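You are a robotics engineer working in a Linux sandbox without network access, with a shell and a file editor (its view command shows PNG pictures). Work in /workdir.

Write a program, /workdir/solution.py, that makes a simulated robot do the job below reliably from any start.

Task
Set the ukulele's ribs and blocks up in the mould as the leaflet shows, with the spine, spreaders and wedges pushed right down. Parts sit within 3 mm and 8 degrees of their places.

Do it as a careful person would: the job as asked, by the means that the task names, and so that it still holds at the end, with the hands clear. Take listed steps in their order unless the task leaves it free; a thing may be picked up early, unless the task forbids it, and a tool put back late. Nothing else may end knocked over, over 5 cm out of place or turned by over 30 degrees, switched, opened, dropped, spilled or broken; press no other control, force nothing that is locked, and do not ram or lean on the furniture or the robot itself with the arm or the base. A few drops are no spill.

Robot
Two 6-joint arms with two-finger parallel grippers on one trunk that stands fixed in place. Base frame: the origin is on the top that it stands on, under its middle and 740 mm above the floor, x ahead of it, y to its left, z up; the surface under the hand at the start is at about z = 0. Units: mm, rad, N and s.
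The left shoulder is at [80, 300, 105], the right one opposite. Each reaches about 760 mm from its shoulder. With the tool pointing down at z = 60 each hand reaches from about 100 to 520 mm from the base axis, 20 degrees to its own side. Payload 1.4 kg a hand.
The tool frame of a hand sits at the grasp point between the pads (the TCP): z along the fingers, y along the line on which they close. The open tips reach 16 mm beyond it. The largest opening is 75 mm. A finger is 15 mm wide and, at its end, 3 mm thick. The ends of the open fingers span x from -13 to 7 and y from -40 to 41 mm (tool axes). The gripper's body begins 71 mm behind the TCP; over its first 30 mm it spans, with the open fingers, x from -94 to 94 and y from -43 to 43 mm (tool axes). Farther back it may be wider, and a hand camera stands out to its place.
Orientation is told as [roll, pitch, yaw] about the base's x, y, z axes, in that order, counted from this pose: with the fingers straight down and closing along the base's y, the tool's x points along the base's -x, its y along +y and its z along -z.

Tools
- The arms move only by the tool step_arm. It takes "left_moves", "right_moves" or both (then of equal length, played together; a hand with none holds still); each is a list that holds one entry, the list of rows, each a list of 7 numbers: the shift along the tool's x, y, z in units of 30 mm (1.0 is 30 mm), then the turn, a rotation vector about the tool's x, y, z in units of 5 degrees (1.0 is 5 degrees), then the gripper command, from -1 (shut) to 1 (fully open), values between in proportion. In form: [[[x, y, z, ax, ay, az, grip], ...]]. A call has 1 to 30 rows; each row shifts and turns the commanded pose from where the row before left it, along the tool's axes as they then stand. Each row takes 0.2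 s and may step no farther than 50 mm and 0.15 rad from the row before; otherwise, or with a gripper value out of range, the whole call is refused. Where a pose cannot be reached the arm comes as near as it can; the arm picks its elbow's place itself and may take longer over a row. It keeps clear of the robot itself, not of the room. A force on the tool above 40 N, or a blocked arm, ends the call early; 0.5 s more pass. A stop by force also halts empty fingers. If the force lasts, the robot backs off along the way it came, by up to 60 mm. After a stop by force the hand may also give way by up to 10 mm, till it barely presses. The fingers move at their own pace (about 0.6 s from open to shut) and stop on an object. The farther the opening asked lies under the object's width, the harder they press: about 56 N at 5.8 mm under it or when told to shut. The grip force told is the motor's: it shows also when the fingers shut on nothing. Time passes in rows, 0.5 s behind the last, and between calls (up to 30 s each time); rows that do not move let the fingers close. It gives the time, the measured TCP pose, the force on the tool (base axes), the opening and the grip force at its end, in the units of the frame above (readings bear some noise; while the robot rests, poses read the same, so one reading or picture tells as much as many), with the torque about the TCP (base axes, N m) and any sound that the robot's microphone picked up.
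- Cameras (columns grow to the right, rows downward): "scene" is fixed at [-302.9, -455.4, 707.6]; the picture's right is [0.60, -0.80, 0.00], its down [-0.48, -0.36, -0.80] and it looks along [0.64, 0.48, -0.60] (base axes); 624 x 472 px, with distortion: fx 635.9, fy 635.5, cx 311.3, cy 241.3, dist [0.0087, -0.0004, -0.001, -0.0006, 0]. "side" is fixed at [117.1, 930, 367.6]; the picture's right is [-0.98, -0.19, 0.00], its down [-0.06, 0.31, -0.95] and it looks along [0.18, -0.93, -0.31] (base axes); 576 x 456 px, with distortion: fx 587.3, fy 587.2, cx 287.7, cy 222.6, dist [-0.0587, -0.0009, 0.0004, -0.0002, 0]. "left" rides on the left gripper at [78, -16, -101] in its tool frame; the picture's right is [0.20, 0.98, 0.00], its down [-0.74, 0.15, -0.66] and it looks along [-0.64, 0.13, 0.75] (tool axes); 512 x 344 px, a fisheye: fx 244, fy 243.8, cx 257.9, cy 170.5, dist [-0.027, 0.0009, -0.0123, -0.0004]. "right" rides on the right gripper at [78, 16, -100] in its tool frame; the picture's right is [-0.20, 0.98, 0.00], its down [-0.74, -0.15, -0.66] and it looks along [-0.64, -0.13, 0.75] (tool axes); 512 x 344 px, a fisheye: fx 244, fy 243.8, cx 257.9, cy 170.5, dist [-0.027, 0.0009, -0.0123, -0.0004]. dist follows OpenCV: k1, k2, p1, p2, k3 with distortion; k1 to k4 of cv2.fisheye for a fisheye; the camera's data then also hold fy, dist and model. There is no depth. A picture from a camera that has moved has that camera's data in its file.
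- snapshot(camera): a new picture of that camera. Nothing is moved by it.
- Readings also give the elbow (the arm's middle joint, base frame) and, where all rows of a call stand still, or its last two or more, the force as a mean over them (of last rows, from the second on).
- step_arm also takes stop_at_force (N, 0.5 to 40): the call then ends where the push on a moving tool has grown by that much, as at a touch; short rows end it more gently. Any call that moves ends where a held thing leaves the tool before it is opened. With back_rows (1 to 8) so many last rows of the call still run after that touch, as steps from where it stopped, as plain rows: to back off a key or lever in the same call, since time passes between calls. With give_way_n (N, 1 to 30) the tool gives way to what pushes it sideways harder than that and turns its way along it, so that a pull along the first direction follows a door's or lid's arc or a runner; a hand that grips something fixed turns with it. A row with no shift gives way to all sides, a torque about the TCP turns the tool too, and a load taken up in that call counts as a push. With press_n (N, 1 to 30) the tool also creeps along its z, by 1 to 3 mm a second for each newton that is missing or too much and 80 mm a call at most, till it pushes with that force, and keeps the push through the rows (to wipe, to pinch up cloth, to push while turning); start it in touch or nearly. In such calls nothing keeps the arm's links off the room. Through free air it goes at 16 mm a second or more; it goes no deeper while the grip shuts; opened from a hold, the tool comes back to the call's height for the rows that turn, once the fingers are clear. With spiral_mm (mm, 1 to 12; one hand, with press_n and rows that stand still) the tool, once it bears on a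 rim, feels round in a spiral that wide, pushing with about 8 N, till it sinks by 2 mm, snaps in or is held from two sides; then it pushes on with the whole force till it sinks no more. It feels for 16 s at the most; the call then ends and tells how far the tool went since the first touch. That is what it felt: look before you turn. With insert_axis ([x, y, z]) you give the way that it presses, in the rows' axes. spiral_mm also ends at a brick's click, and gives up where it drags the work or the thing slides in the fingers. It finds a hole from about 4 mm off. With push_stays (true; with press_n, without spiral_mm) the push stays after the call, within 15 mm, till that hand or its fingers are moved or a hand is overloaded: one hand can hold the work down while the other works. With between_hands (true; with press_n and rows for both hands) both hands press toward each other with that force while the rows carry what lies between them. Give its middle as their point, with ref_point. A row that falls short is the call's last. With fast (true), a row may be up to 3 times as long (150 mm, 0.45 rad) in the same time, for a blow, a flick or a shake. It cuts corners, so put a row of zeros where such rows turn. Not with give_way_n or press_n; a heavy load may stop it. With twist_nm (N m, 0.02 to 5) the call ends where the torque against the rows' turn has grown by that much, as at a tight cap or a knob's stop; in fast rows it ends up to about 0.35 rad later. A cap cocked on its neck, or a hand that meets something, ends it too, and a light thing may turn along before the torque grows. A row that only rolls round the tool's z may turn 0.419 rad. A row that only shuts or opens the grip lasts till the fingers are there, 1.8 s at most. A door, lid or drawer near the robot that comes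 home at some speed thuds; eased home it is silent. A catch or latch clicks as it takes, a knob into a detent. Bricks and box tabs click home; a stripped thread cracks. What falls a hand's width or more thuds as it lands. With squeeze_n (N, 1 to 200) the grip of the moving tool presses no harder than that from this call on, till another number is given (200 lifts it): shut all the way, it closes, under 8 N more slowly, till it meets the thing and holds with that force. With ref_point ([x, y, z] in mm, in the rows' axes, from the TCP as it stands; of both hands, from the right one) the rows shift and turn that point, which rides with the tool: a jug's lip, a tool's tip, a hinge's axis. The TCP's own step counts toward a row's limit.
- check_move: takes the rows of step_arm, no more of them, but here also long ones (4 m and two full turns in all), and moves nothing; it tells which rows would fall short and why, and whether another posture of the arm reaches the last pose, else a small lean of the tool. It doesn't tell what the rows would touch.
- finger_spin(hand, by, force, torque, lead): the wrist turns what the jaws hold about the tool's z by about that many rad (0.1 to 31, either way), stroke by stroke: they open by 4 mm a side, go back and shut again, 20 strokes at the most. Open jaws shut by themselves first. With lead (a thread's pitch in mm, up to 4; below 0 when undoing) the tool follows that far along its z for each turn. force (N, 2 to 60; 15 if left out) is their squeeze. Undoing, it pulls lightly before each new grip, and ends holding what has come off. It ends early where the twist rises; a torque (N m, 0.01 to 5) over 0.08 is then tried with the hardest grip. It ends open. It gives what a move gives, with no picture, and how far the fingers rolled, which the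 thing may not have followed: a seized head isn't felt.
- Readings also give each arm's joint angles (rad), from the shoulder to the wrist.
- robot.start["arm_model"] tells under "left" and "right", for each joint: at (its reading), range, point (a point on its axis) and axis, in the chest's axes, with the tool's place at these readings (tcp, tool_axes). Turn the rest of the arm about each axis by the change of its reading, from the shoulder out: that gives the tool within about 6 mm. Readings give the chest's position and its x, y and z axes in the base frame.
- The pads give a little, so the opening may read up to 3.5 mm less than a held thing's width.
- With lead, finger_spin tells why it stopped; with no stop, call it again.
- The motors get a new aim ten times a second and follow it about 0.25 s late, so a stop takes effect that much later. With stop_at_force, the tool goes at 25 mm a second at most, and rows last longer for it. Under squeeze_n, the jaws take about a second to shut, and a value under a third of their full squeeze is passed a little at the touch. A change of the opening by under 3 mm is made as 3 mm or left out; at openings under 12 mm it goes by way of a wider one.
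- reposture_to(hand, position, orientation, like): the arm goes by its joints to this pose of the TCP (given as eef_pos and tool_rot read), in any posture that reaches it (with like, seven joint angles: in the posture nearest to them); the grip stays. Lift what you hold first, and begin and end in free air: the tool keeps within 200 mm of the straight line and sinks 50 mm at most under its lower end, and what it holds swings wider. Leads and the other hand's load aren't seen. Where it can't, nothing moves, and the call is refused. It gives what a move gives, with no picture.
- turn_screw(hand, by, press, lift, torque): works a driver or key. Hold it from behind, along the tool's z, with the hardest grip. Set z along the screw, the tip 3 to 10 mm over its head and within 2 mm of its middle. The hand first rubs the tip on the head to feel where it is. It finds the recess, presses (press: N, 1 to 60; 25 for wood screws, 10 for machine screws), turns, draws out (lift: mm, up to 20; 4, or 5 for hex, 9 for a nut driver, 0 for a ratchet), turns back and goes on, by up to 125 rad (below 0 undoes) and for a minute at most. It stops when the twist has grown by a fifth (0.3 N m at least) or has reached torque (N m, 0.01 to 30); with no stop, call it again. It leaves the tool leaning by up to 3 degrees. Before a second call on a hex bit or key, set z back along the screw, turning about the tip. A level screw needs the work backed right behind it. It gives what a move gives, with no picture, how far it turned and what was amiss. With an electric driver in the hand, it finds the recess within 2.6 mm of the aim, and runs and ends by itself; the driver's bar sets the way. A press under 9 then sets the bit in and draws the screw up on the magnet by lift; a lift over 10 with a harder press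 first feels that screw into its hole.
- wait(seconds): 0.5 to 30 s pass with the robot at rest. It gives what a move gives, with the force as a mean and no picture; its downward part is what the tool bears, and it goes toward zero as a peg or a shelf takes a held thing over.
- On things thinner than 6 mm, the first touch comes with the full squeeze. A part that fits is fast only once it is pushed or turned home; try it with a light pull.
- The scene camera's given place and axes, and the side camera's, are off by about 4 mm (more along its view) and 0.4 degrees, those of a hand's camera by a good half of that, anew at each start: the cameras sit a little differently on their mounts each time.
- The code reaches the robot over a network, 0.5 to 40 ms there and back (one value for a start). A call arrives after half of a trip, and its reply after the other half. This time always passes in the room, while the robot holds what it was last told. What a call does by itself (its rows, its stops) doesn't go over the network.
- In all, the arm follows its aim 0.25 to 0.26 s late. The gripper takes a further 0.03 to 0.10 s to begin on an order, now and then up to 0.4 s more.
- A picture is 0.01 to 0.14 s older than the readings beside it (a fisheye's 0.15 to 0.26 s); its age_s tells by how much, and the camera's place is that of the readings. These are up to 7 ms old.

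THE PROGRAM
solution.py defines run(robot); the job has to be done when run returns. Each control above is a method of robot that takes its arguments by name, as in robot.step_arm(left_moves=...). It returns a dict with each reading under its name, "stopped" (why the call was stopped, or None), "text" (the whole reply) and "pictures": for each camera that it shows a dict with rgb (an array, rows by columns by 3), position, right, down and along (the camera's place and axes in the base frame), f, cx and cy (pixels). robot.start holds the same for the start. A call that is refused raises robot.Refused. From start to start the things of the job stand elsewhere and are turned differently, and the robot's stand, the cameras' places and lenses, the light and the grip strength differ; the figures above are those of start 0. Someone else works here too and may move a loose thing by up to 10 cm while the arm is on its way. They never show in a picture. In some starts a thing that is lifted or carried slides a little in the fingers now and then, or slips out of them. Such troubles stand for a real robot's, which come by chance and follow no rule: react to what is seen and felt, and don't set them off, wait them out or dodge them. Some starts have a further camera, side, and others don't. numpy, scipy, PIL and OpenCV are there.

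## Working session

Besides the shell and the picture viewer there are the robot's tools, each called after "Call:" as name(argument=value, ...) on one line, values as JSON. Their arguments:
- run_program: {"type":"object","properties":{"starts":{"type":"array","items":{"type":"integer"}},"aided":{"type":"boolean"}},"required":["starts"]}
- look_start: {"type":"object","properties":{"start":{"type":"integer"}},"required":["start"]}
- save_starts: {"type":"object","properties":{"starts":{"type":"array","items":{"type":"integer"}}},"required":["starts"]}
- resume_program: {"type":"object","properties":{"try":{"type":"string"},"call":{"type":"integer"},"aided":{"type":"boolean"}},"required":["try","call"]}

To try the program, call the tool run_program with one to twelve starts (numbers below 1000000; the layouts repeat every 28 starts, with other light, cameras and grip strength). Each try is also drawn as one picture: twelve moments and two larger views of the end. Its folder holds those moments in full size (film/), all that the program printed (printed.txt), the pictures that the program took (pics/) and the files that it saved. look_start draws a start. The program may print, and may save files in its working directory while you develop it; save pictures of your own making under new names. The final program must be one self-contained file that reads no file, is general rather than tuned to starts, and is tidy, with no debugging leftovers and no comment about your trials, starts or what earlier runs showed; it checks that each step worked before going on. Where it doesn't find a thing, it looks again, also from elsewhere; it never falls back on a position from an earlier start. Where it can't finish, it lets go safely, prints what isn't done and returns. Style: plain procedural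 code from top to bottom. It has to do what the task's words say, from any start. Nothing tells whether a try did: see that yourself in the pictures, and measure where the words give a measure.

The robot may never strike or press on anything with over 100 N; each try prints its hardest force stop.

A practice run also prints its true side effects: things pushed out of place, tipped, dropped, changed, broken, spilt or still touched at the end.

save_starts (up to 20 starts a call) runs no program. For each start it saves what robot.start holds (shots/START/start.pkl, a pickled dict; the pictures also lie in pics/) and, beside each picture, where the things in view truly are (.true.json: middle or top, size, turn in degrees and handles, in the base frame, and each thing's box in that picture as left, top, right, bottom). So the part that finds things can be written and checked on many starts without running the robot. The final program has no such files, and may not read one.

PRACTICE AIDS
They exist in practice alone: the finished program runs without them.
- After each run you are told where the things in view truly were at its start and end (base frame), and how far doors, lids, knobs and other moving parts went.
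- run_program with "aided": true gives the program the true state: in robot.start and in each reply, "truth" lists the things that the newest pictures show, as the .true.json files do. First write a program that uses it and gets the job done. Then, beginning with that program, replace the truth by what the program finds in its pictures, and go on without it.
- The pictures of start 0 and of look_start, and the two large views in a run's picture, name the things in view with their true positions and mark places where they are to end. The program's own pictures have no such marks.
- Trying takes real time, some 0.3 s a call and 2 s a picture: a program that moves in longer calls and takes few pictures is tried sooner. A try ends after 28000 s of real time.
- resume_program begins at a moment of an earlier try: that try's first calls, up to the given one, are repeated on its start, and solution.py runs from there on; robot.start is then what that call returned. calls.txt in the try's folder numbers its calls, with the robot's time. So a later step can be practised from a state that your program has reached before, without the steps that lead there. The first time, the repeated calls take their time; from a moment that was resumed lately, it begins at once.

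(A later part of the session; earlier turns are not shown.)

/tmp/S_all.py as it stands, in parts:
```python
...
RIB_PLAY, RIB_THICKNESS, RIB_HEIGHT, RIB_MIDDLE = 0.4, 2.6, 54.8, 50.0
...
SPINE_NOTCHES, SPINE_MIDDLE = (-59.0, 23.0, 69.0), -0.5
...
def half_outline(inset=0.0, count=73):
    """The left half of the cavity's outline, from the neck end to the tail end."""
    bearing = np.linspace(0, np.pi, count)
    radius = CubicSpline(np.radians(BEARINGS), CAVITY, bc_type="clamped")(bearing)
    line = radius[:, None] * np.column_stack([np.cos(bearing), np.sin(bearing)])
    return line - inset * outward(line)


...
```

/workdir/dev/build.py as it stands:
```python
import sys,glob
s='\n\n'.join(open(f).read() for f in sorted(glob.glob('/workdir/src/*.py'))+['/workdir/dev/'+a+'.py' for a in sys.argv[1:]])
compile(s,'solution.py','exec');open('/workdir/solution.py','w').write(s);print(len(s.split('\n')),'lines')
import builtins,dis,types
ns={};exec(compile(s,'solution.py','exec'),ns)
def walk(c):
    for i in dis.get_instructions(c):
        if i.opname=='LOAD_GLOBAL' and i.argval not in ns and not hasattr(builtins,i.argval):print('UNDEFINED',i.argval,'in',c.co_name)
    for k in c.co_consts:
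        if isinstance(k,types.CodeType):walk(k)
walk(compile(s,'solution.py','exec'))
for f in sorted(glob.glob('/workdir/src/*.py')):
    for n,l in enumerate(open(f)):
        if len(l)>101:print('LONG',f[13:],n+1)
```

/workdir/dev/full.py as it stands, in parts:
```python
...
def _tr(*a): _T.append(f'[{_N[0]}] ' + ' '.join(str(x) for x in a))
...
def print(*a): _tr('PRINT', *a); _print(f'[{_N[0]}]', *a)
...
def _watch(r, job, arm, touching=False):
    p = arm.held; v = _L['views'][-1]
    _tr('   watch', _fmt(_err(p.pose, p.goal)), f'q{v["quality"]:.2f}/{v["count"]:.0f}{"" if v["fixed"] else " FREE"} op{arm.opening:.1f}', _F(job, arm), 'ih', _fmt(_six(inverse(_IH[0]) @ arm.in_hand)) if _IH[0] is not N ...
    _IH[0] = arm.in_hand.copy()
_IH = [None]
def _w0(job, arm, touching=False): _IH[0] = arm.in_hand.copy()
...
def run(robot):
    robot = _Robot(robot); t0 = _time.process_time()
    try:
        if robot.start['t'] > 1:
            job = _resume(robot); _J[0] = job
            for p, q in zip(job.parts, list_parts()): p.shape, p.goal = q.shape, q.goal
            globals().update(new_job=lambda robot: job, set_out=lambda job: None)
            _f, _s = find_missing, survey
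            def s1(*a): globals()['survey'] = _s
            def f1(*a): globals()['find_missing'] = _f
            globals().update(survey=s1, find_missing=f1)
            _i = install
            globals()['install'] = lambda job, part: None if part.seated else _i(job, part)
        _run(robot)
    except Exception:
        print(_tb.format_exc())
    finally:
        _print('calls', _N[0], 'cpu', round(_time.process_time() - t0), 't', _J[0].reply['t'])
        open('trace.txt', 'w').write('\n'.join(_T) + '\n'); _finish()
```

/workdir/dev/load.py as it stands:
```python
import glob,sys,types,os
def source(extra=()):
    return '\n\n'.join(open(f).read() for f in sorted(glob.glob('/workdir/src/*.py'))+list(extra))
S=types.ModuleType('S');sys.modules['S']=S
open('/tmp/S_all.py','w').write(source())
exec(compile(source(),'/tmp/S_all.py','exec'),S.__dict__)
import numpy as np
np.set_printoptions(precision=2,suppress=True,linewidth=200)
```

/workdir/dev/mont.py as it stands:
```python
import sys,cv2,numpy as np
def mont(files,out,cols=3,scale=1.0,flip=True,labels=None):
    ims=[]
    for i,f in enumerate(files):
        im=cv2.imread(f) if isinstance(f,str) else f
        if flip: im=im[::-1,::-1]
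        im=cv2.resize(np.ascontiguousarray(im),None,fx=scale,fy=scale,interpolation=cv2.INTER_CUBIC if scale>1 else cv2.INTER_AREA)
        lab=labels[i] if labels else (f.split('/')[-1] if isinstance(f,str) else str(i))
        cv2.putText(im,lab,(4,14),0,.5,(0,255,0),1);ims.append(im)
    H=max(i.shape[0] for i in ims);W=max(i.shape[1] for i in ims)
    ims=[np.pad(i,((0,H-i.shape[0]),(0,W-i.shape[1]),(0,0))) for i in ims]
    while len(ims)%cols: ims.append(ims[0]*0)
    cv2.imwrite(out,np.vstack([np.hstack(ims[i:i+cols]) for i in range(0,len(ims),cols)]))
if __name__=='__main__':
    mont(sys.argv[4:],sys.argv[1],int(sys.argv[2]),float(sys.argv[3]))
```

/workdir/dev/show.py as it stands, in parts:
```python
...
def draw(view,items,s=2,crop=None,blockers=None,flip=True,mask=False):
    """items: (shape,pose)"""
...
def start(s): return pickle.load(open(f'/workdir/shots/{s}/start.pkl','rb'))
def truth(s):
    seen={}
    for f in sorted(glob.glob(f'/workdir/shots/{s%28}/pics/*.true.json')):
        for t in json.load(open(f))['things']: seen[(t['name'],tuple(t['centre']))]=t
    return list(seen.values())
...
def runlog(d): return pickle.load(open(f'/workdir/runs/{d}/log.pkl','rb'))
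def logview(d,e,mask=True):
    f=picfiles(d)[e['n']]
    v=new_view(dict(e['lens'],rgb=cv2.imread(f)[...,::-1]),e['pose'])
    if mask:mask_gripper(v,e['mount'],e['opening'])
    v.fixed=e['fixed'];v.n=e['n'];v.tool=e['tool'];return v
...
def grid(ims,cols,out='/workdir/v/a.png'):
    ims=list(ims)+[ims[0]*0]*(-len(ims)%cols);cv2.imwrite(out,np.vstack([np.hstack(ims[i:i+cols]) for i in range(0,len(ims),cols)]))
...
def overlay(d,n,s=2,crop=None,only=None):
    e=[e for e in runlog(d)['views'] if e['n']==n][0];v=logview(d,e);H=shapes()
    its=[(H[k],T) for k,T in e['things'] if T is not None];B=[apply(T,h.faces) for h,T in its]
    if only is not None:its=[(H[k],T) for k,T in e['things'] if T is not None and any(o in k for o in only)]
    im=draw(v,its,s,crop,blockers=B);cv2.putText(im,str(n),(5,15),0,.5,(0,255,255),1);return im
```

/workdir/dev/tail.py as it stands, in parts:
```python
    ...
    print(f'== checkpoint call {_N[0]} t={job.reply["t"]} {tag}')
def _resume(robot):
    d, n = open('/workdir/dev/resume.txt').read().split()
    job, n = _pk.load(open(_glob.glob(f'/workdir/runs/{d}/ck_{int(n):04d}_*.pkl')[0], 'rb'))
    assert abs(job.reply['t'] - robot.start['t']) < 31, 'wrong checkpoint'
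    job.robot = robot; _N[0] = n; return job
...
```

```bash
cd /workdir; for s in 97 99 103; do awk '/checkpoint.*short spreader/,/checkpoint.*medium/' runs/036_start$s/trace.txt | cut -c1-140; done; awk '/checkpoint.*medium spreader/,/checkpoint.*neck wedge/' runs/036_start100/trace.txt | cut -c1-140 | sed -n '1,24p;52,100p'
```

```text
[299] == checkpoint t 525.6 short spreader
[299] PLAN short spreader left cost 2.3 tilt 8 tcp [-31.3   0.   36.2] open 36 w 16.0 src [-199. -269. -104.] tgt [ 22.   0.  14. -90.]
[311]    watch -219.7 -270.8  32.5   0.3   0.2 -15.1 q0.00/0 FREE op15.2 [-2  8 -4] ih 
[311] TAKEN short spreader off plan  -2.9  -0.2  -2.6   0.0   0.3  -0.6 op 15.2
[313]    watch   0.4   0.6  64.9   0.1  -0.4   0.3 q0.57/1320 op15.2 [-1  1  1] ih 
[313]   gate rise 54.8 aside [0. 0.]
[315]    watch  -1.1   0.7  58.9   0.0  -0.2  -0.0 q0.57/1310 op15.2 [ 0 -1  2] ih 
[317]    watch  -0.2  -0.1  48.4  -0.1  -0.1  -0.1 q0.55/1300 op15.2 [0 0 2] ih 
[317]   -> passed
[317]   gate rise 34.8 aside [0. 0.]
[319]    watch  -0.6  -0.1  38.8  -0.1   0.1  -0.0 q0.55/1280 op15.2 [1 0 5] ih 
[321]    watch  -0.5  -0.1  38.7  -0.1   0.1  -0.1 q0.55/1281 op15.2 [ 1 -3 13] ih 
[321]   -> FAILED
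[322]   gate rise 34.8 aside [0.1 0.1]
[324]    watch  -0.6   0.0  38.4   0.3  -0.1  -0.3 q0.55/1284 op15.2 [ 2 -1  4] ih 
[326]    watch  -0.2  -0.1  38.4   0.1  -0.7   0.1 q0.55/1291 op15.2 [ 3 -3 15] ih 
[326]   -> FAILED
[327]   gate rise 34.8 aside [ 0.3 -0.2]
[329]    watch  -1.0  -0.2  38.6  -0.1   0.2  -0.1 q0.55/1281 op15.2 [-5  1 -1] ih 
[331]    watch  -0.2  -0.2  38.7  -0.2   0.2   0.6 q0.55/1285 op15.2 [-6  2  1] ih 
[333]    watch  -1.1  -0.0  17.7   0.6   0.4  -0.4 q0.56/1205 op15.2 [ 0 -1  1] ih 
[333]   -> passed
[333]   gate rise 17.3 aside [1.8 0. ]
[335]    watch   1.4   0.1  19.4  -0.2  -6.2   0.1 q0.54/1194 op15.2 [ 5 -2  0] ih 
[337]    watch   2.3  -0.1  20.0  -0.0  -6.5   0.1 q0.54/1205 op15.2 [ 1  2 -3] ih 
[339]    watch   8.8  -0.6  25.5  -0.1  -8.4  -0.0 q0.54/1244 op15.2 [ 2  0 -3] ih 
[341]    watch   2.5  -0.0  23.1  -0.0  -6.8   0.1 q0.54/1223 op15.2 [-2  2 -1] ih 
[343]    watch   1.8   0.1  11.7  -0.2  -6.6   0.0 q0.55/1108 op15.2 [1 0 2] ih 
[347]    watch  -1.5   0.1   3.9  -0.1   0.6  -0.3 q0.56/1052 op15.2 [-4  1 -2] ih 
[347]   -> passed
[351]    watch  -0.7   0.2   1.2  -0.5   0.2   0.2 q0.56/1017 op15.2 [-2 -1  6] ih 
[354] LETGO q0.74/71  21.6   0.9  14.6  -0.6   0.1 -89.6
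[354] SEATED short spreader  -0.9   0.9   0.0   0.0   0.0   0.4 t 595.0
[354] == checkpoint t 595.0 medium spreader
[274] == checkpoint t 470.1 short spreader
[282] PLAN short spreader right cost 5.9 tilt 16 tcp [-32.5   0.   36. ] open 36 w 16.0 src [-246. -166.   39.] tgt [-103. -149.    0.  176.
[285] FIND_AGAIN medium spreader
[297] FOUND [('short spreader', (-246, -166, 39, 0.43)), ('medium spreader', (-323, 140, -111, 0.52)), ('neck wedge', (65, -150, 174, 0.0)),
[297] PRINT Trouble with the short spreader: the medium spreader was not where it had been.
[304] PLAN short spreader right cost 6.4 tilt 8 tcp [-24.3   0.   36.2] open 36 w 16.0 src [-246. -166.   39.] tgt [ -93. -169.    0. -148.]
[317]    watch -272.3 -161.3  35.0   1.7  -0.1 -52.2 q0.00/0 FREE op15.1 [ 1  2 -3] ih   0.7  -0.0   2.3   0.1  -1.3  -0.5
[317] TAKEN short spreader off plan   0.8   0.2   4.4   0.0  -1.5  -0.5 op 15.1
[320]    watch -110.6 -168.3  28.3  -0.2  -0.3 -59.2 q0.70/621 op15.1 [-2  0  1] ih 
[322]    watch -115.4 -168.6  -8.0   0.2   0.3 -57.5 q0.73/407 op15.1 [1 0 2] ih 
[326] LETGO q0.81/117 -91.6 -168.3  -1.5  -1.0  -0.7 -148.3
[326] PLAN short spreader left cost 2.3 tilt 8 tcp [-31.3   0.   36.2] open 36 w 16.0 src [ -92. -168. -148.] tgt [ 22.   0.  14. -90.]
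[340]    watch -117.9 -167.8  22.8   0.9   0.9 -58.5 q0.60/340 op15.1 [ 0  2 -3] ih 
[340] TAKEN short spreader off plan  -0.5  -0.1   1.0  -0.0   0.1   0.1 op 15.1
[342]    watch   2.1  -1.0  61.2   0.4   0.3   0.4 q0.54/1309 op15.1 [0 0 1] ih 
[342]   gate rise 54.8 aside [0. 0.]
[344]    watch  -1.3   1.1  53.2   1.0   0.8  -0.2 q0.53/1294 op15.1 [ 4 -2  2] ih 
[346]    watch   0.5   0.2  53.2   0.6   0.6  -0.1 q0.53/1293 op15.1 [ 3 -3  0] ih 
[348]    watch  -0.4   0.9  56.5   0.2   0.5   0.1 q0.53/1296 op15.1 [ 3 -2  1] ih 
[350]    watch   1.5  -0.4  50.5   0.5  -0.2  -0.1 q0.53/1292 op15.1 [ 4 -3  2] ih   0.5   0.3   0.1   0.2   0.5  -0.4
[350]   -> passed
[350]   gate rise 34.8 aside [0. 0.]
[352]    watch   0.1   0.4  38.8   0.3  -0.3  -0.1 q0.52/1259 op15.1 [ 4 -3  3] ih 
[354]    watch   0.1   0.4  38.9   0.2  -0.4  -0.1 q0.52/1259 op15.1 [ 0 -4 14] ih 
[354]   -> FAILED
[355]   gate rise 34.8 aside [-0.2 -0.2]
[357]    watch  -0.0  -1.0  35.4  -0.3   0.1  -0.5 q0.52/1244 op15.1 [ 0 -1  2] ih 
[359]    watch   0.1  -0.1  26.6   0.1  -0.1   0.0 q0.53/1190 op15.1 [1 0 2] ih 
[359]   -> passed
[359]   gate rise 17.3 aside [1.8 0. ]
[361]    watch   1.9   0.2  21.0  -0.3  -6.5  -0.0 q0.54/1133 op15.1 [ 4 -3  0] ih 
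[363]    watch   5.3  -1.7  22.9  -0.2  -7.5  -0.1 q0.54/1147 op15.1 [-3  5 -2] ih 
[365]    watch   4.8  -0.6  22.9   0.2  -7.1   0.1 q0.55/1152 op15.1 [-4  2 -2] ih 
[367]    watch   4.5   0.1  17.7  -0.1  -6.8  -0.2 q0.55/1085 op15.1 [-2 -2 10] ih 
[371]    watch  -1.8   0.5   6.2  -0.1   1.0  -0.4 q0.53/1010 op15.1 [-3  3 -2] ih 
[371]   -> passed
[375]    watch  -1.3   0.6   1.5  -0.0   0.1  -0.3 q0.54/968 op15.1 [-2 -1  9] ih 
[378] LETGO q0.72/59  21.4   1.8  15.7   0.0   0.2 -90.2
[378] SEATED short spreader  -1.1   1.8   0.0   0.0   0.0  -0.2 t 699.3
[378] == checkpoint t 699.3 medium spreader
[302] == checkpoint t 483.0 short spreader
[305] PLAN short spreader right cost 5.4 tilt 16 tcp [14.5  0.  36. ] open 36 w 16.0 src [-176. -332.  -33.] tgt [-158. -151.    0.  120.]
[317]    watch -192.5 -330.6  25.9   0.0   0.4  56.9 q0.68/41 FREE op15.2 [-1 -1 -2] ih 
[317] TAKEN short spreader off plan  -1.3  -0.3   1.6  -0.0  -0.2  -0.1 op 15.2
[320]    watch -181.2 -150.4  29.2  -1.1  -1.0  32.1 q0.66/759 op15.2 [-1  0  1] ih 
[322]    watch -181.6 -150.8  -7.5   0.2  -0.2  30.6 q0.68/550 op15.2 [-1  1  1] ih 
[326] LETGO q0.66/117 -159.9 -150.9  -2.2  -1.1   0.3 119.7
[326] PLAN short spreader right cost 2.5 tilt 8 tcp [31.3 -0.  36.2] open 36 w 16.0 src [-160. -151.  120.] tgt [ 22.   0.  14. -90.]
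[339]    watch -182.2 -152.5  29.2  -0.2  -0.1  30.0 q0.70/369 op15.2 [ 0  1 -4] ih 
[339] TAKEN short spreader off plan  -0.1   0.3   2.7   0.0   0.1   0.1 op 15.2
[342]    watch  -4.6  -0.9  58.1  -1.1   0.9   0.1 q0.58/1310 op15.2 [-6 -3 -3] ih 
[342]   gate rise 54.8 aside [0. 0.]
[344]    watch  -3.6  -1.2  49.1  -0.9   1.1   0.2 q0.57/1289 op15.2 [6 5 2] ih 
[346]    watch  -3.0  -1.1  50.8  -0.7   0.9   0.1 q0.56/1290 op15.2 [ 0  1 -2] ih 
[348]    watch  -3.1  -1.3  55.4  -0.4   0.6   0.2 q0.57/1296 op15.2 [ 1  1 -2] ih 
[350]    watch  -1.1  -0.8  58.4  -0.0   0.2  -0.3 q0.57/1294 op15.2 [-1  0 -2] ih 
[352]    watch  -1.0  -0.8  47.1   0.0   0.3  -0.1 q0.57/1266 op15.2 [5 3 2] ih 
[352]   -> passed
[352]   gate rise 34.8 aside [0. 0.]
[354]    watch  -1.3  -0.7  37.7   0.3   0.2   0.1 q0.56/1248 op15.2 [5 4 3] ih 
[356]    watch  -1.1  -0.8  37.6   0.1   0.3  -0.2 q0.57/1247 op15.2 [-5 -4 -1] ih 
[358]    watch  -1.3  -0.9  37.3  -0.2   0.5  -0.1 q0.56/1248 op15.2 [-4 -4 -2] ih 
[360]    watch  -1.5  -0.9  37.3  -0.2   0.2   0.2 q0.57/1247 op15.2 [4 3 4] ih 
[362]    watch  -1.0  -0.9  37.0  -0.6  -0.6  -0.0 q0.56/1253 op15.2 [ 3  3 14] ih 
[362]   -> FAILED
[363]   gate rise 34.8 aside [-0.2 -0.2]
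[365]    watch  -1.3  -0.8  37.1  -0.3  -0.0  -0.0 q0.57/1253 op15.2 [-3 -2  0] ih 
[367]    watch  -1.6  -0.9  37.3  -0.2   0.4   0.2 q0.56/1249 op15.2 [-5 -4 -1] ih 
[369]    watch  -1.2  -0.7  37.8   0.3  -0.2  -0.1 q0.57/1250 op15.2 [6 5 4] ih 
[371]    watch  -1.0  -0.8  37.5  -0.0   0.3  -0.5 q0.57/1249 op15.2 [-7 -4  0] ih 
[373]    watch  -0.8  -0.8  37.7   0.1   0.0  -0.5 q0.57/1248 op15.2 [ 2  3 14] ih 
[373]   -> FAILED
[374]   gate rise 34.8 aside [-0.5 -0.7]
[376]    watch  -0.8  -0.8  37.6   0.2  -0.0  -0.1 q0.57/1246 op15.2 [3 5 5] ih 
[378]    watch  -0.7  -0.7  37.9   0.5  -0.4   0.1 q0.57/1244 op15.2 [ 3  4 14] ih 
[378]   -> FAILED
[379]   gate rise 34.8 aside [ 1.1 -0.8]
[381]    watch  -0.9  -0.8  37.5   0.1   0.1   0.2 q0.56/1246 op15.2 [-7 -2  0] ih 
[383]    watch  -1.0  -0.8  37.4  -0.1   0.4   0.3 q0.57/1246 op15.2 [-7 -2  0] ih 
[385]    watch  -0.4  -0.9  37.3  -0.2   0.6  -0.2 q0.56/1245 op15.2 [-5 -1  4] ih 
[387]    watch   0.1  -0.7  37.7   0.3  -0.0  -0.4 q0.57/1247 op15.2 [1 5 6] ih 
[389]    watch   0.1  -0.7  37.8   0.4  -0.2  -0.2 q0.56/1246 op15.2 [ 1  5 16] ih 
[389]   -> FAILED
[390]   gate rise 34.8 aside [0.5 1. ]
[392]    watch  -0.2  -0.9  37.2  -0.3   0.3   0.2 q0.57/1247 op15.2 [-5 -4  1] ih 
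[394]    watch   5.1   1.8  33.7  -0.4  -0.6  -0.3 q0.56/1254 op15.2 [-2 -4  0] ih 
[396]    watch  -1.1  -0.9  23.9  -0.8   0.8   0.8 q0.58/1186 op15.2 [ 5  4 -1] ih 
[398]    watch  -1.4  -0.5  29.8  -0.6   0.7   0.0 q0.57/1228 op15.2 [ 1  0 -3] ih 
[400]    watch  -0.4   0.9  23.4  -0.1   0.3  -0.1 q0.58/1187 op15.2 [6 3 1] ih 
[400]   -> passed
[400]   gate rise 17.3 aside [1.8 0. ]
[402]    watch   0.8  -0.9  16.8   0.1  -6.2  -0.1 q0.62/1091 op15.2 [4 4 0] ih 
[404]    watch   1.1  -0.9  18.8  -0.0  -6.4   0.5 q0.62/1101 op15.2 [ 0  1 -3] ih 
[406]    watch   1.0  -0.9  19.0  -0.2  -6.5   0.3 q0.60/1106 op15.2 [ 1  0 -2] ih 
[408]    watch   1.0  -0.9  19.3  -0.2  -6.6   0.1 q0.61/1107 op15.2 [ 0  0 -4] ih 
[410]    watch   1.2  -0.6  17.4  -0.2  -6.8  -0.2 q0.59/1095 op15.2 [-2  2 12] ih 
[414]    watch  -0.9  -1.0   0.3  -0.1   0.9   0.2 q0.59/919 op15.2 [-4 -2  1] ih 
[414]   -> passed
[418]    watch  -0.5  -0.6   0.5   0.6  -0.4   0.1 q0.57/917 op15.2 [3 3 2] ih 
[421] LETGO q0.61/66  22.3  -1.1  14.9   0.7   0.2 -90.2
[421] SEATED short spreader  -0.2  -1.1   0.0   0.0   0.0  -0.2 t 635.0
[421] == checkpoint t 635.0 medium spreader
[351] == checkpoint t 584.4 medium spreader
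[352] PLAN medium spreader left cost 2.5 tilt 8 tcp [-31.3   0.   36.2] open 36 w 16.0 src [-113.  273.   -1.] tgt [ 68.   0.  14. -90.]
[364]    watch -181.2 274.6  29.1  -0.4   0.2  89.0 q0.74/391 op15.2 [ 1  0 -4] ih 
[364] TAKEN medium spreader off plan  -1.2  -0.1  -1.2   0.0   0.0  -0.7 op 15.2
[366]    watch  -3.9  -5.6  60.1   0.4   0.8  -1.1 q0.61/1217 op15.2 [-7  3 -4] ih 
[366]   gate rise 54.8 aside [0. 0.]
[368]    watch  -0.5  -2.2  56.5   0.0   0.3   0.4 q0.61/1196 op15.2 [ 7 -3  2] ih 
[370]    watch   0.4  -2.3  57.0  -0.1   0.0  -0.1 q0.61/1190 op15.2 [ 6 -4  2] ih 
[372]    watch   0.1   1.1  60.5  -0.0  -0.1  -0.0 q0.62/1186 op15.2 [ 7 -4  1] ih 
[374]    watch  -1.0   3.2  52.6   1.0  -0.1   0.6 q0.61/1190 op15.2 [ 2 -2 10] ih 
[374]   -> passed
[374]   gate rise 34.8 aside [0. 0.]
[376]    watch  -0.7   1.5  51.2   0.5  -0.8   0.4 q0.61/1186 op15.2 [ 3 -4 14] ih 
[378]    watch  -0.9   2.8  47.3   3.3  -0.9   0.2 q0.60/1179 op15.2 [ 2 -4 15] ih  -3.1   0.1  -2.1   0.2   3.3   0.3
[380]    watch  -0.9   2.0  50.2  -0.2  -1.4   0.2 q0.60/1147 op15.2 [ 4 -4  7] ih 
[382]    watch  -0.7   1.9  50.0  -0.2  -0.6   0.3 q0.61/1148 op15.2 [-6  2  7] ih 
[384]    watch  -1.3  -3.5  41.3  -0.4  -1.5  -0.6 q0.60/1132 op15.4 [ 0  0 16] ih 
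[384]   -> FAILED
[385]   gate rise 34.8 aside [-0.3  0.2]
[387]    watch  -0.6  -3.7  41.7  -1.1  -0.4  -0.3 q0.61/1121 op15.4 [-5  0  6] ih 
[389]    watch   0.0  -3.5  41.5  -1.0  -0.1   0.4 q0.61/1120 op15.4 [-5  0  6] ih 
[391]    watch  -0.1  -3.6  41.4  -0.9  -0.1   0.3 q0.61/1120 op15.4 [ 0 -3 13] ih 
[393]    watch  -0.2  -3.6  41.4  -1.0  -0.1   0.1 q0.60/1122 op15.4 [ 0 -3 13] ih 
[395]    watch  -0.1  -3.9  41.1  -1.0  -0.6  -0.1 q0.60/1116 op15.4 [ 1 -4 20] ih 
[439]    watch   1.0  -2.2  39.9  -0.7  -0.6   0.0 q0.60/1104 op15.4 [ 1 -4 16] ih 
[439]   -> FAILED
[440] PRINT Trouble with the medium spreader: it does not go into its place.
[444]    watch -103.1 250.4  23.7  -1.1   1.2  18.7 q0.73/61 op15.4 [ 1 -1  1] ih  -0.5  -0.1   2.7   0.5   2.1  -1.3
[446]    watch -101.2 244.4  -5.4  -1.3  -0.4  19.2 q0.78/66 op15.4 [ 0 -2  8] ih   0.4  -0.1  -4.0  -0.1   2.0   0.5
[450] LETGO q0.57/134 -33.2 240.4  -1.4  -0.5   0.7 110.1
[450] PLAN medium spreader left cost 2.5 tilt 8 tcp [31.3 -0.  36.2] open 36 w 16.0 src [-33. 240. 110.] tgt [68.  0. 14. 90.]
[463]    watch -102.0 236.6  25.7  -0.2   0.6  19.8 q0.68/87 op15.2 [ 0  2 -3] ih 
[463] TAKEN medium spreader off plan  -0.9  -0.1   0.9  -0.0   0.2  -0.6 op 15.2
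[465]    watch  -4.5  -2.8  60.5   0.4   0.6  -0.3 q0.60/1203 op15.2 [-6  4 -3] ih 
[465]   gate rise 54.8 aside [0. 0.]
[467]    watch   1.9   2.1  58.4  -0.1  -0.1  -0.3 q0.61/1170 op15.2 [ 4 -2  1] ih 
[469]    watch   1.7   1.7  57.9  -0.2  -0.1   0.2 q0.59/1181 op15.2 [ 7 -3  2] ih 
[471]    watch  -0.4   1.4  57.4   0.0   0.3   0.4 q0.60/1185 op15.2 [ 6 -1  1] ih 
[473]    watch   1.5  -0.4  46.2   0.1  -0.2   0.1 q0.61/1157 op15.2 [ 6 -2  1] ih 
[473]   -> passed
[473]   gate rise 34.8 aside [0. 0.]
[475]    watch   0.4  -0.4  34.6   0.2  -0.1   0.0 q0.61/1106 op15.2 [ 7 -2  1] ih 
[477]    watch  -1.7  -0.8  35.6  -0.0   0.3  -0.2 q0.61/1109 op15.2 [-1  0 -4] ih 
[479]    watch  -2.0  -0.9  37.8  -0.2   0.4   0.3 q0.61/1124 op15.2 [ 0 -2 -3] ih 
[481]    watch   4.2  -1.1  43.1  -0.2  -0.9  -0.2 q0.61/1127 op15.2 [ 1 -1 -2] ih 
[483]    watch   0.3  -0.5  28.5  -0.1  -0.1   0.2 q0.62/1042 op15.2 [ 6 -4  2] ih 
[483]   -> passed
[483]   gate rise 17.3 aside [1.8 0. ]
[485]    watch   0.9  -0.5  19.9  -0.0  -5.9   0.0 q0.64/927 op15.2 [ 5 -2  1] ih 
[487]    watch   1.0  -0.5  20.6   0.1  -6.6  -0.1 q0.64/937 op15.2 [ 5 -3  1] ih 
[489]    watch   1.1  -0.4  20.5   0.2  -6.6  -0.5 q0.64/932 op15.2 [-7  0 -1] ih 
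[491]    watch   1.1  -0.4  20.6   0.1  -6.6  -0.4 q0.63/931 op15.2 [-5  0 -1] ih 
[493]    watch   1.0  -0.5  17.5   0.1  -6.5  -0.0 q0.63/891 op15.2 [-2 -1  6] ih 
[497]    watch  -1.9  -0.8   3.5  -0.5   1.1   0.3 q0.65/798 op15.2 [-6  2 -3] ih 
[497]   -> passed
[501]    watch  -1.1   0.5   0.1   0.1   0.0   0.5 q0.64/751 op15.2 [ 3 -4  2] ih 
[504] LETGO q0.81/68  68.2   0.7  15.0   0.3  -0.1  90.5
[504] SEATED medium spreader  -0.3   0.7   0.0   0.0   0.0   0.5 t 749.6
[504] == checkpoint t 749.6 neck wedge
```

```bash
cd /workdir/dev; python3 - <<'E'
s=open('tail.py').read()
s=s.replace("d, n = open('/workdir/dev/resume.txt').read().split()","d, n = [l.split()[:2] for l in open('/workdir/dev/resume.txt') if _match(l, robot)][0]")
s=s.replace("def _resume(robot):","""def _match(l, robot):
    d, n = l.split()[:2]
    job = _pk.load(open(_glob.glob(f'/workdir/runs/{d}/ck_{int(n):04d}_*.pkl')[0], 'rb'))[0]
    ok = np.abs(np.subtract(job.reply['left_eef_pos'], robot.start['left_eef_pos'])).max() < 1.5 and np.abs(np.subtract(job.reply['right_eef_pos'], robot.start['right_eef_pos'])).max() < 1.5 and abs(job.reply['t'] - robot.start['t']) < 31
    if ok: _LIMIT[0] = int(l.split()[2]) if len(l.split()) > 2 else 99
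    return ok
_LIMIT = [99]
def _resume(robot):""")
open('tail.py','w').write(s)
s=open('full.py').read()
s=s.replace("globals()['install'] = lambda job, part: None if part.seated else _i(job, part)","""def i1(job, part):
                if part.seated: return
                if _LIMIT[0] == 0: raise SystemError('limit')
                _LIMIT[0] -= 1; _i(job, part)
            globals()['install'] = i1""")
s=s.replace("    except Exception:\n","    except SystemError:\n        pass\n    except Exception:\n")
s=s.replace("""    _IH[0] = arm.in_hand.copy()
_IH""","""    if job.robot.truth: _tr('       truth', [(t['name'][:14], t['centre']) for t in (job.robot.truth['things'] if isinstance(job.robot.truth, dict) else job.robot.truth) if p.kind in t['name'] or 'spine' in t['name'] or 'rib' in t['name']])
    _IH[0] = arm.in_hand.copy()
_IH""")
open('full.py','w').write(s)
E
cat > resume.txt <<'E'
036_start97 299 1
036_start103 302 1
036_start100 351 1
036_start101 92 1
036_start99 274 1
E
cd ..; python3 dev/build.py tail full; cd dev; cat > /tmp/a.py <<'E'
import load
from S import *
line=half_outline(RIB_THICKNESS,721)
for x,l in zip(SPINE_NOTCHES,(151.5,98,115.4)):
    m=np.abs(line[:,0]-x+.5)<=8
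    print(x,line[m,1].min().round(2),l/2)
E
PYTHONPATH=.:$PYTHONPATH python3 /tmp/a.py
```

```text
2126 lines
-59.0 76.93 75.75
23.0 50.07 49.0
69.0 59.02 57.7
```

Call:
resume_program(try="036_start97", call=299, aided=true)

```text
start 97: the program ran to its end; ended at 606 s after 70 calls; force stops 0; side effects: none; picture: runs/037_start97/film.png
truly, at the start (base frame, mm): bent mahogany rib middle [349.0, -63.0, 28.0], turned -89.0 degrees; bent mahogany rib middle [360.0, 300.0, 28.0], turned 90.0 degrees; wide neck block middle [343.0, -34.0, 36.0], turned -79.0 degrees; narrow tail block middle [161.0, 228.0, 36.0], turned -127.0 degrees; notched spine middle [502.0, -151.0, 20.0], turned -1.0 degrees; long spreader middle [444.0, 401.0, 24.0], turned 20.0 degrees; short spreader middle [160.0, -149.0, 24.0], turned -104.0 degrees; medium spreader middle [154.0, 409.0, 24.0], turned 36.0 degrees; walnut wedge middle [425.0, -32.0, 48.0], turned 0.0 degrees; walnut wedge middle [425.0, 272.0, 48.0], turned 0.0 degrees; black jack socket middle [328.0, -435.0, 11.0], turned -90.0 degrees; brass saddle middle [328.0, 456.0, 7.0], turned -90.0 degrees; blue tone potentiometer middle [259.0, -435.0, 18.0], turned -90.0 degrees; brass thumb nut middle [278.0, 458.0, 5.0], turned -90.0 degrees; brass saddle middle [328.0, 504.0, 7.0], turned -90.0 degrees; leaflet middle [632.0, 166.0, 133.0], turned -90.0 degrees
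truly, at the end (base frame, mm): bent mahogany rib middle [360.0, 80.0, 43.0], turned -90.0 degrees; bent mahogany rib middle [360.0, 161.0, 43.0], turned 90.0 degrees; wide neck block middle [466.0, 119.0, 46.0], turned -90.0 degrees; narrow tail block middle [253.0, 120.0, 46.0], turned 89.0 degrees; notched spine middle [358.0, 121.0, 30.0], turned 0.0 degrees; long spreader middle [300.0, 120.0, 39.0], turned -90.0 degrees; short spreader middle [381.0, 121.0, 39.0], turned -91.0 degrees; medium spreader middle [154.0, 409.0, 24.0], turned 36.0 degrees; walnut wedge middle [425.0, -32.0, 48.0], turned 0.0 degrees; walnut wedge middle [425.0, 272.0, 48.0], turned 0.0 degrees; large volume potentiometer middle [119.0, -435.0, 18.0], turned -90.0 degrees; large volume potentiometer middle [189.0, -435.0, 18.0], turned -90.0 degrees; blue tone potentiometer middle [259.0, -435.0, 18.0], turned -90.0 degrees; tapered control panel middle [120.0, -600.0, 11.0], turned -90.0 degrees; black jack socket middle [328.0, -435.0, 11.0], turned -90.0 degrees; leaflet middle [632.0, 166.0, 133.0], turned -90.0 degrees
calls 369 cpu 20 t 606.0
```

```bash
cd /workdir; cut -c1-230 runs/037_start97/trace.txt
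```

```text
[299] == checkpoint t 525.6 short spreader
[299] PLAN short spreader left cost 2.3 tilt 8 tcp [-31.3   0.   36.2] open 36 w 16.0 src [-199. -269. -104.] tgt [ 22.   0.  14. -90.]
[311]    watch -223.9 -269.5  30.9   0.3   0.4 -15.6 q0.00/0 FREE op15.2 [-2  8 -2] ih 
[311]        truth [('bent mahogany ', [360.0, 80.0, 43.0]), ('bent mahogany ', [360.0, 161.0, 43.0]), ('notched spine', [359.0, 121.0, 30.0]), ('long spreader', [300.0, 121.0, 39.0]), ('short spreader', [158.0, -146.0, 68.0]), ('
[311] TAKEN short spreader off plan  -1.2   0.1   1.8   0.1  -0.1  -0.5 op 15.2
[313]    watch  -1.1  -0.0  63.3   0.2   0.2   0.4 q0.57/1320 op15.2 [ 0 -1  1] ih 
[313]        truth [('bent mahogany ', [360.0, 80.0, 43.0]), ('bent mahogany ', [360.0, 161.0, 43.0]), ('notched spine', [359.0, 121.0, 30.0]), ('long spreader', [300.0, 121.0, 39.0]), ('short spreader', [381.0, 122.0, 102.0]), ('
[313]   gate rise 54.8 aside [0. 0.]
[315]    watch  -1.7   0.2  59.7   0.1   0.3  -0.1 q0.56/1305 op15.2 [0 0 1] ih 
[315]        truth [('bent mahogany ', [360.0, 80.0, 43.0]), ('bent mahogany ', [360.0, 161.0, 43.0]), ('notched spine', [359.0, 121.0, 30.0]), ('long spreader', [300.0, 121.0, 39.0]), ('short spreader', [381.0, 122.0, 98.0]), ('m
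[317]    watch  -0.7  -0.1  56.6   0.0   0.2  -0.2 q0.56/1310 op15.2 [1 0 2] ih 
[317]        truth [('bent mahogany ', [360.0, 80.0, 43.0]), ('bent mahogany ', [360.0, 161.0, 43.0]), ('notched spine', [359.0, 121.0, 30.0]), ('long spreader', [300.0, 121.0, 39.0]), ('short spreader', [382.0, 122.0, 95.0]), ('m
[319]    watch   0.1  -0.3  50.0  -0.1  -0.0   0.5 q0.55/1296 op15.2 [ 5 -2  1] ih 
[319]        truth [('bent mahogany ', [360.0, 80.0, 43.0]), ('bent mahogany ', [360.0, 161.0, 43.0]), ('notched spine', [359.0, 121.0, 30.0]), ('long spreader', [300.0, 121.0, 39.0]), ('short spreader', [383.0, 122.0, 89.0]), ('m
[319]   -> passed
[319]   gate rise 34.8 aside [0. 0.]
[321]    watch   2.2  -0.6  39.1  -0.2  -0.5   0.1 q0.55/1268 op15.2 [ 0 -2  2] ih 
[321]        truth [('bent mahogany ', [360.0, 80.0, 43.0]), ('bent mahogany ', [360.0, 161.0, 43.0]), ('notched spine', [359.0, 121.0, 30.0]), ('long spreader', [300.0, 121.0, 39.0]), ('short spreader', [384.0, 122.0, 78.0]), ('m
[323]    watch   2.2  -0.5  38.7  -0.2  -0.5   0.1 q0.54/1266 op15.2 [ 0 -2  3] ih 
[323]        truth [('bent mahogany ', [360.0, 80.0, 43.0]), ('bent mahogany ', [360.0, 161.0, 43.0]), ('notched spine', [359.0, 121.0, 30.0]), ('long spreader', [300.0, 121.0, 39.0]), ('short spreader', [384.0, 122.0, 77.0]), ('m
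[325]    watch   2.0  -0.4  38.5  -0.2  -0.5   0.0 q0.53/1266 op15.2 [-4  0 -2] ih 
[325]        truth [('bent mahogany ', [360.0, 80.0, 43.0]), ('bent mahogany ', [360.0, 161.0, 43.0]), ('notched spine', [359.0, 121.0, 30.0]), ('long spreader', [300.0, 121.0, 39.0]), ('short spreader', [384.0, 122.0, 77.0]), ('m
[327]    watch   2.1  -0.4  38.6  -0.2  -0.4  -0.0 q0.53/1267 op15.2 [-4  0 -1] ih 
[327]        truth [('bent mahogany ', [360.0, 80.0, 43.0]), ('bent mahogany ', [360.0, 161.0, 43.0]), ('notched spine', [359.0, 121.0, 30.0]), ('long spreader', [300.0, 121.0, 39.0]), ('short spreader', [384.0, 122.0, 77.0]), ('m
[329]    watch   2.4  -0.7  37.9  -0.3  -0.5   0.4 q0.55/1265 op15.2 [ 0 -3  7] ih 
[329]        truth [('bent mahogany ', [360.0, 80.0, 43.0]), ('bent mahogany ', [360.0, 161.0, 43.0]), ('notched spine', [359.0, 121.0, 30.0]), ('long spreader', [300.0, 121.0, 39.0]), ('short spreader', [385.0, 121.0, 77.0]), ('m
[329]   -> FAILED
[330]   gate rise 34.8 aside [0.1 0.1]
[332]    watch   1.1  -0.5  38.0  -0.1  -0.1  -0.1 q0.53/1268 op15.2 [ 7 -5  1] ih 
[332]        truth [('bent mahogany ', [360.0, 80.0, 43.0]), ('bent mahogany ', [360.0, 161.0, 43.0]), ('notched spine', [359.0, 121.0, 30.0]), ('long spreader', [300.0, 121.0, 39.0]), ('short spreader', [383.0, 122.0, 77.0]), ('m
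[334]    watch   0.6  -0.5  38.2  -0.3  -0.3  -0.5 q0.53/1267 op15.2 [ 6 -5  0] ih 
[334]        truth [('bent mahogany ', [360.0, 80.0, 43.0]), ('bent mahogany ', [360.0, 161.0, 43.0]), ('notched spine', [359.0, 121.0, 30.0]), ('long spreader', [300.0, 121.0, 39.0]), ('short spreader', [383.0, 122.0, 77.0]), ('m
[336]    watch   1.4  -0.9  38.1  -0.6  -0.6   0.5 q0.56/1270 op15.2 [ 1 -4 13] ih 
[336]        truth [('bent mahogany ', [360.0, 80.0, 43.0]), ('bent mahogany ', [360.0, 161.0, 43.0]), ('notched spine', [359.0, 121.0, 30.0]), ('long spreader', [300.0, 121.0, 39.0]), ('short spreader', [383.0, 121.0, 77.0]), ('m
[336]   -> FAILED
[337]   gate rise 34.8 aside [ 0.3 -0.2]
[339]    watch   0.6  -0.5  37.6   0.0   0.4   0.4 q0.54/1275 op15.2 [-6 -1 -1] ih 
[339]        truth [('bent mahogany ', [360.0, 80.0, 43.0]), ('bent mahogany ', [360.0, 161.0, 43.0]), ('notched spine', [359.0, 121.0, 30.0]), ('long spreader', [300.0, 121.0, 39.0]), ('short spreader', [383.0, 121.0, 76.0]), ('m
[341]    watch   1.0  -0.8  38.3  -0.7  -1.2  -0.0 q0.54/1270 op15.2 [ 4 -4  6] ih 
[341]        truth [('bent mahogany ', [360.0, 80.0, 43.0]), ('bent mahogany ', [360.0, 161.0, 43.0]), ('notched spine', [359.0, 121.0, 30.0]), ('long spreader', [300.0, 121.0, 39.0]), ('short spreader', [383.0, 122.0, 77.0]), ('m
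[341]   -> FAILED
[342]   gate rise 34.8 aside [-0.9  0.5]
[344]    watch   0.0  -0.4  37.3  -0.1   0.1  -0.1 q0.51/1271 op15.2 [-5  1 -2] ih 
[344]        truth [('bent mahogany ', [360.0, 80.0, 43.0]), ('bent mahogany ', [360.0, 161.0, 43.0]), ('notched spine', [359.0, 121.0, 30.0]), ('long spreader', [300.0, 121.0, 39.0]), ('short spreader', [382.0, 122.0, 76.0]), ('m
[346]    watch  -2.5  -0.5  34.3  -0.2   0.5  -0.4 q0.52/1264 op15.2 [ 6 -5  2] ih 
[346]        truth [('bent mahogany ', [360.0, 80.0, 43.0]), ('bent mahogany ', [360.0, 161.0, 43.0]), ('notched spine', [359.0, 121.0, 30.0]), ('long spreader', [300.0, 121.0, 39.0]), ('short spreader', [380.0, 122.0, 73.0]), ('m
[348]    watch  -2.8  -0.5  35.5  -0.2   0.6  -0.1 q0.51/1269 op15.2 [-1 -1 -4] ih 
[348]        truth [('bent mahogany ', [360.0, 80.0, 43.0]), ('bent mahogany ', [360.0, 161.0, 44.0]), ('notched spine', [359.0, 121.0, 30.0]), ('long spreader', [301.0, 120.0, 39.0]), ('short spreader', [380.0, 122.0, 74.0]), ('m
[350]    watch  -2.2  -0.5  36.1  -0.2   0.6   0.0 q0.50/1272 FREE op15.2 [ 1 -2 -3] ih 
[350]        truth [('bent mahogany ', [360.0, 80.0, 43.0]), ('bent mahogany ', [360.0, 161.0, 44.0]), ('notched spine', [359.0, 121.0, 30.0]), ('long spreader', [301.0, 120.0, 39.0]), ('short spreader', [380.0, 122.0, 75.0]), ('m
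[352]    watch  -0.9  -0.6  28.7  -0.4  -0.1   0.2 q0.54/1239 op15.2 [ 5 -3  1] ih 
[352]        truth [('bent mahogany ', [360.0, 80.0, 43.0]), ('bent mahogany ', [360.0, 161.0, 43.0]), ('notched spine', [359.0, 121.0, 30.0]), ('long spreader', [301.0, 120.0, 39.0]), ('short spreader', [382.0, 122.0, 67.0]), ('m
[352]   -> passed
[352]   gate rise 17.3 aside [1.8 0. ]
[354]    watch   1.8  -0.4  20.7   0.2  -6.7  -0.1 q0.56/1155 op15.2 [ 5 -2  2] ih 
[354]        truth [('bent mahogany ', [360.0, 80.0, 43.0]), ('bent mahogany ', [360.0, 161.0, 43.0]), ('notched spine', [359.0, 121.0, 30.0]), ('long spreader', [301.0, 120.0, 39.0]), ('short spreader', [382.0, 121.0, 59.0]), ('m
[356]    watch   3.8  -0.3  20.9   0.3  -7.2  -0.4 q0.56/1153 op15.2 [ 0 -2 -2] ih 
[356]        truth [('bent mahogany ', [360.0, 80.0, 43.0]), ('bent mahogany ', [360.0, 161.0, 43.0]), ('notched spine', [359.0, 121.0, 30.0]), ('long spreader', [301.0, 120.0, 39.0]), ('short spreader', [383.0, 121.0, 60.0]), ('m
[358]    watch   2.7  -0.4   8.4  -0.2  -6.4  -0.1 q0.55/1043 op15.2 [-1 -1  3] ih 
[358]        truth [('bent mahogany ', [360.0, 80.0, 43.0]), ('bent mahogany ', [360.0, 161.0, 43.0]), ('notched spine', [359.0, 121.0, 30.0]), ('long spreader', [301.0, 120.0, 39.0]), ('short spreader', [382.0, 121.0, 47.0]), ('m
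[362]    watch  -1.4  -0.2   5.1  -0.0   1.0  -0.4 q0.57/1029 op15.2 [-3  1 -1] ih 
[362]        truth [('bent mahogany ', [360.0, 80.0, 43.0]), ('bent mahogany ', [360.0, 161.0, 43.0]), ('notched spine', [358.0, 121.0, 30.0]), ('long spreader', [300.0, 120.0, 39.0]), ('short spreader', [381.0, 121.0, 44.0]), ('m
[362]   -> passed
[366]    watch  -1.0  -0.3   0.1  -0.3   0.7  -0.7 q0.56/961 op15.2 [-6  1 -1] ih 
[366]        truth [('bent mahogany ', [360.0, 80.0, 43.0]), ('bent mahogany ', [360.0, 161.0, 43.0]), ('notched spine', [358.0, 121.0, 30.0]), ('long spreader', [300.0, 120.0, 39.0]), ('short spreader', [381.0, 121.0, 39.0]), ('m
[369] LETGO q0.70/86  21.1   0.6  14.5  -0.6   0.0 -90.3
[369] SEATED short spreader  -1.4   0.6   0.0   0.0   0.0  -0.3 t 606.0
```

```bash
cd /workdir/dev; cat > /tmp/a.py <<'E'
from show import *
d='037_start97'
ims=[]
for n in (336,352):
    e=[e for e in runlog(d)['views'] if e['n']==n][0];v=logview(d,e)
    ims.append(draw(v,[],4,(130,40,380,260)))
    ims.append(overlay(d,n,4,(130,40,380,260)))
grid(ims,2)
E
PYTHONPATH=.:$PYTHONPATH python3 /tmp/a.py
```

```text
(no output)
```

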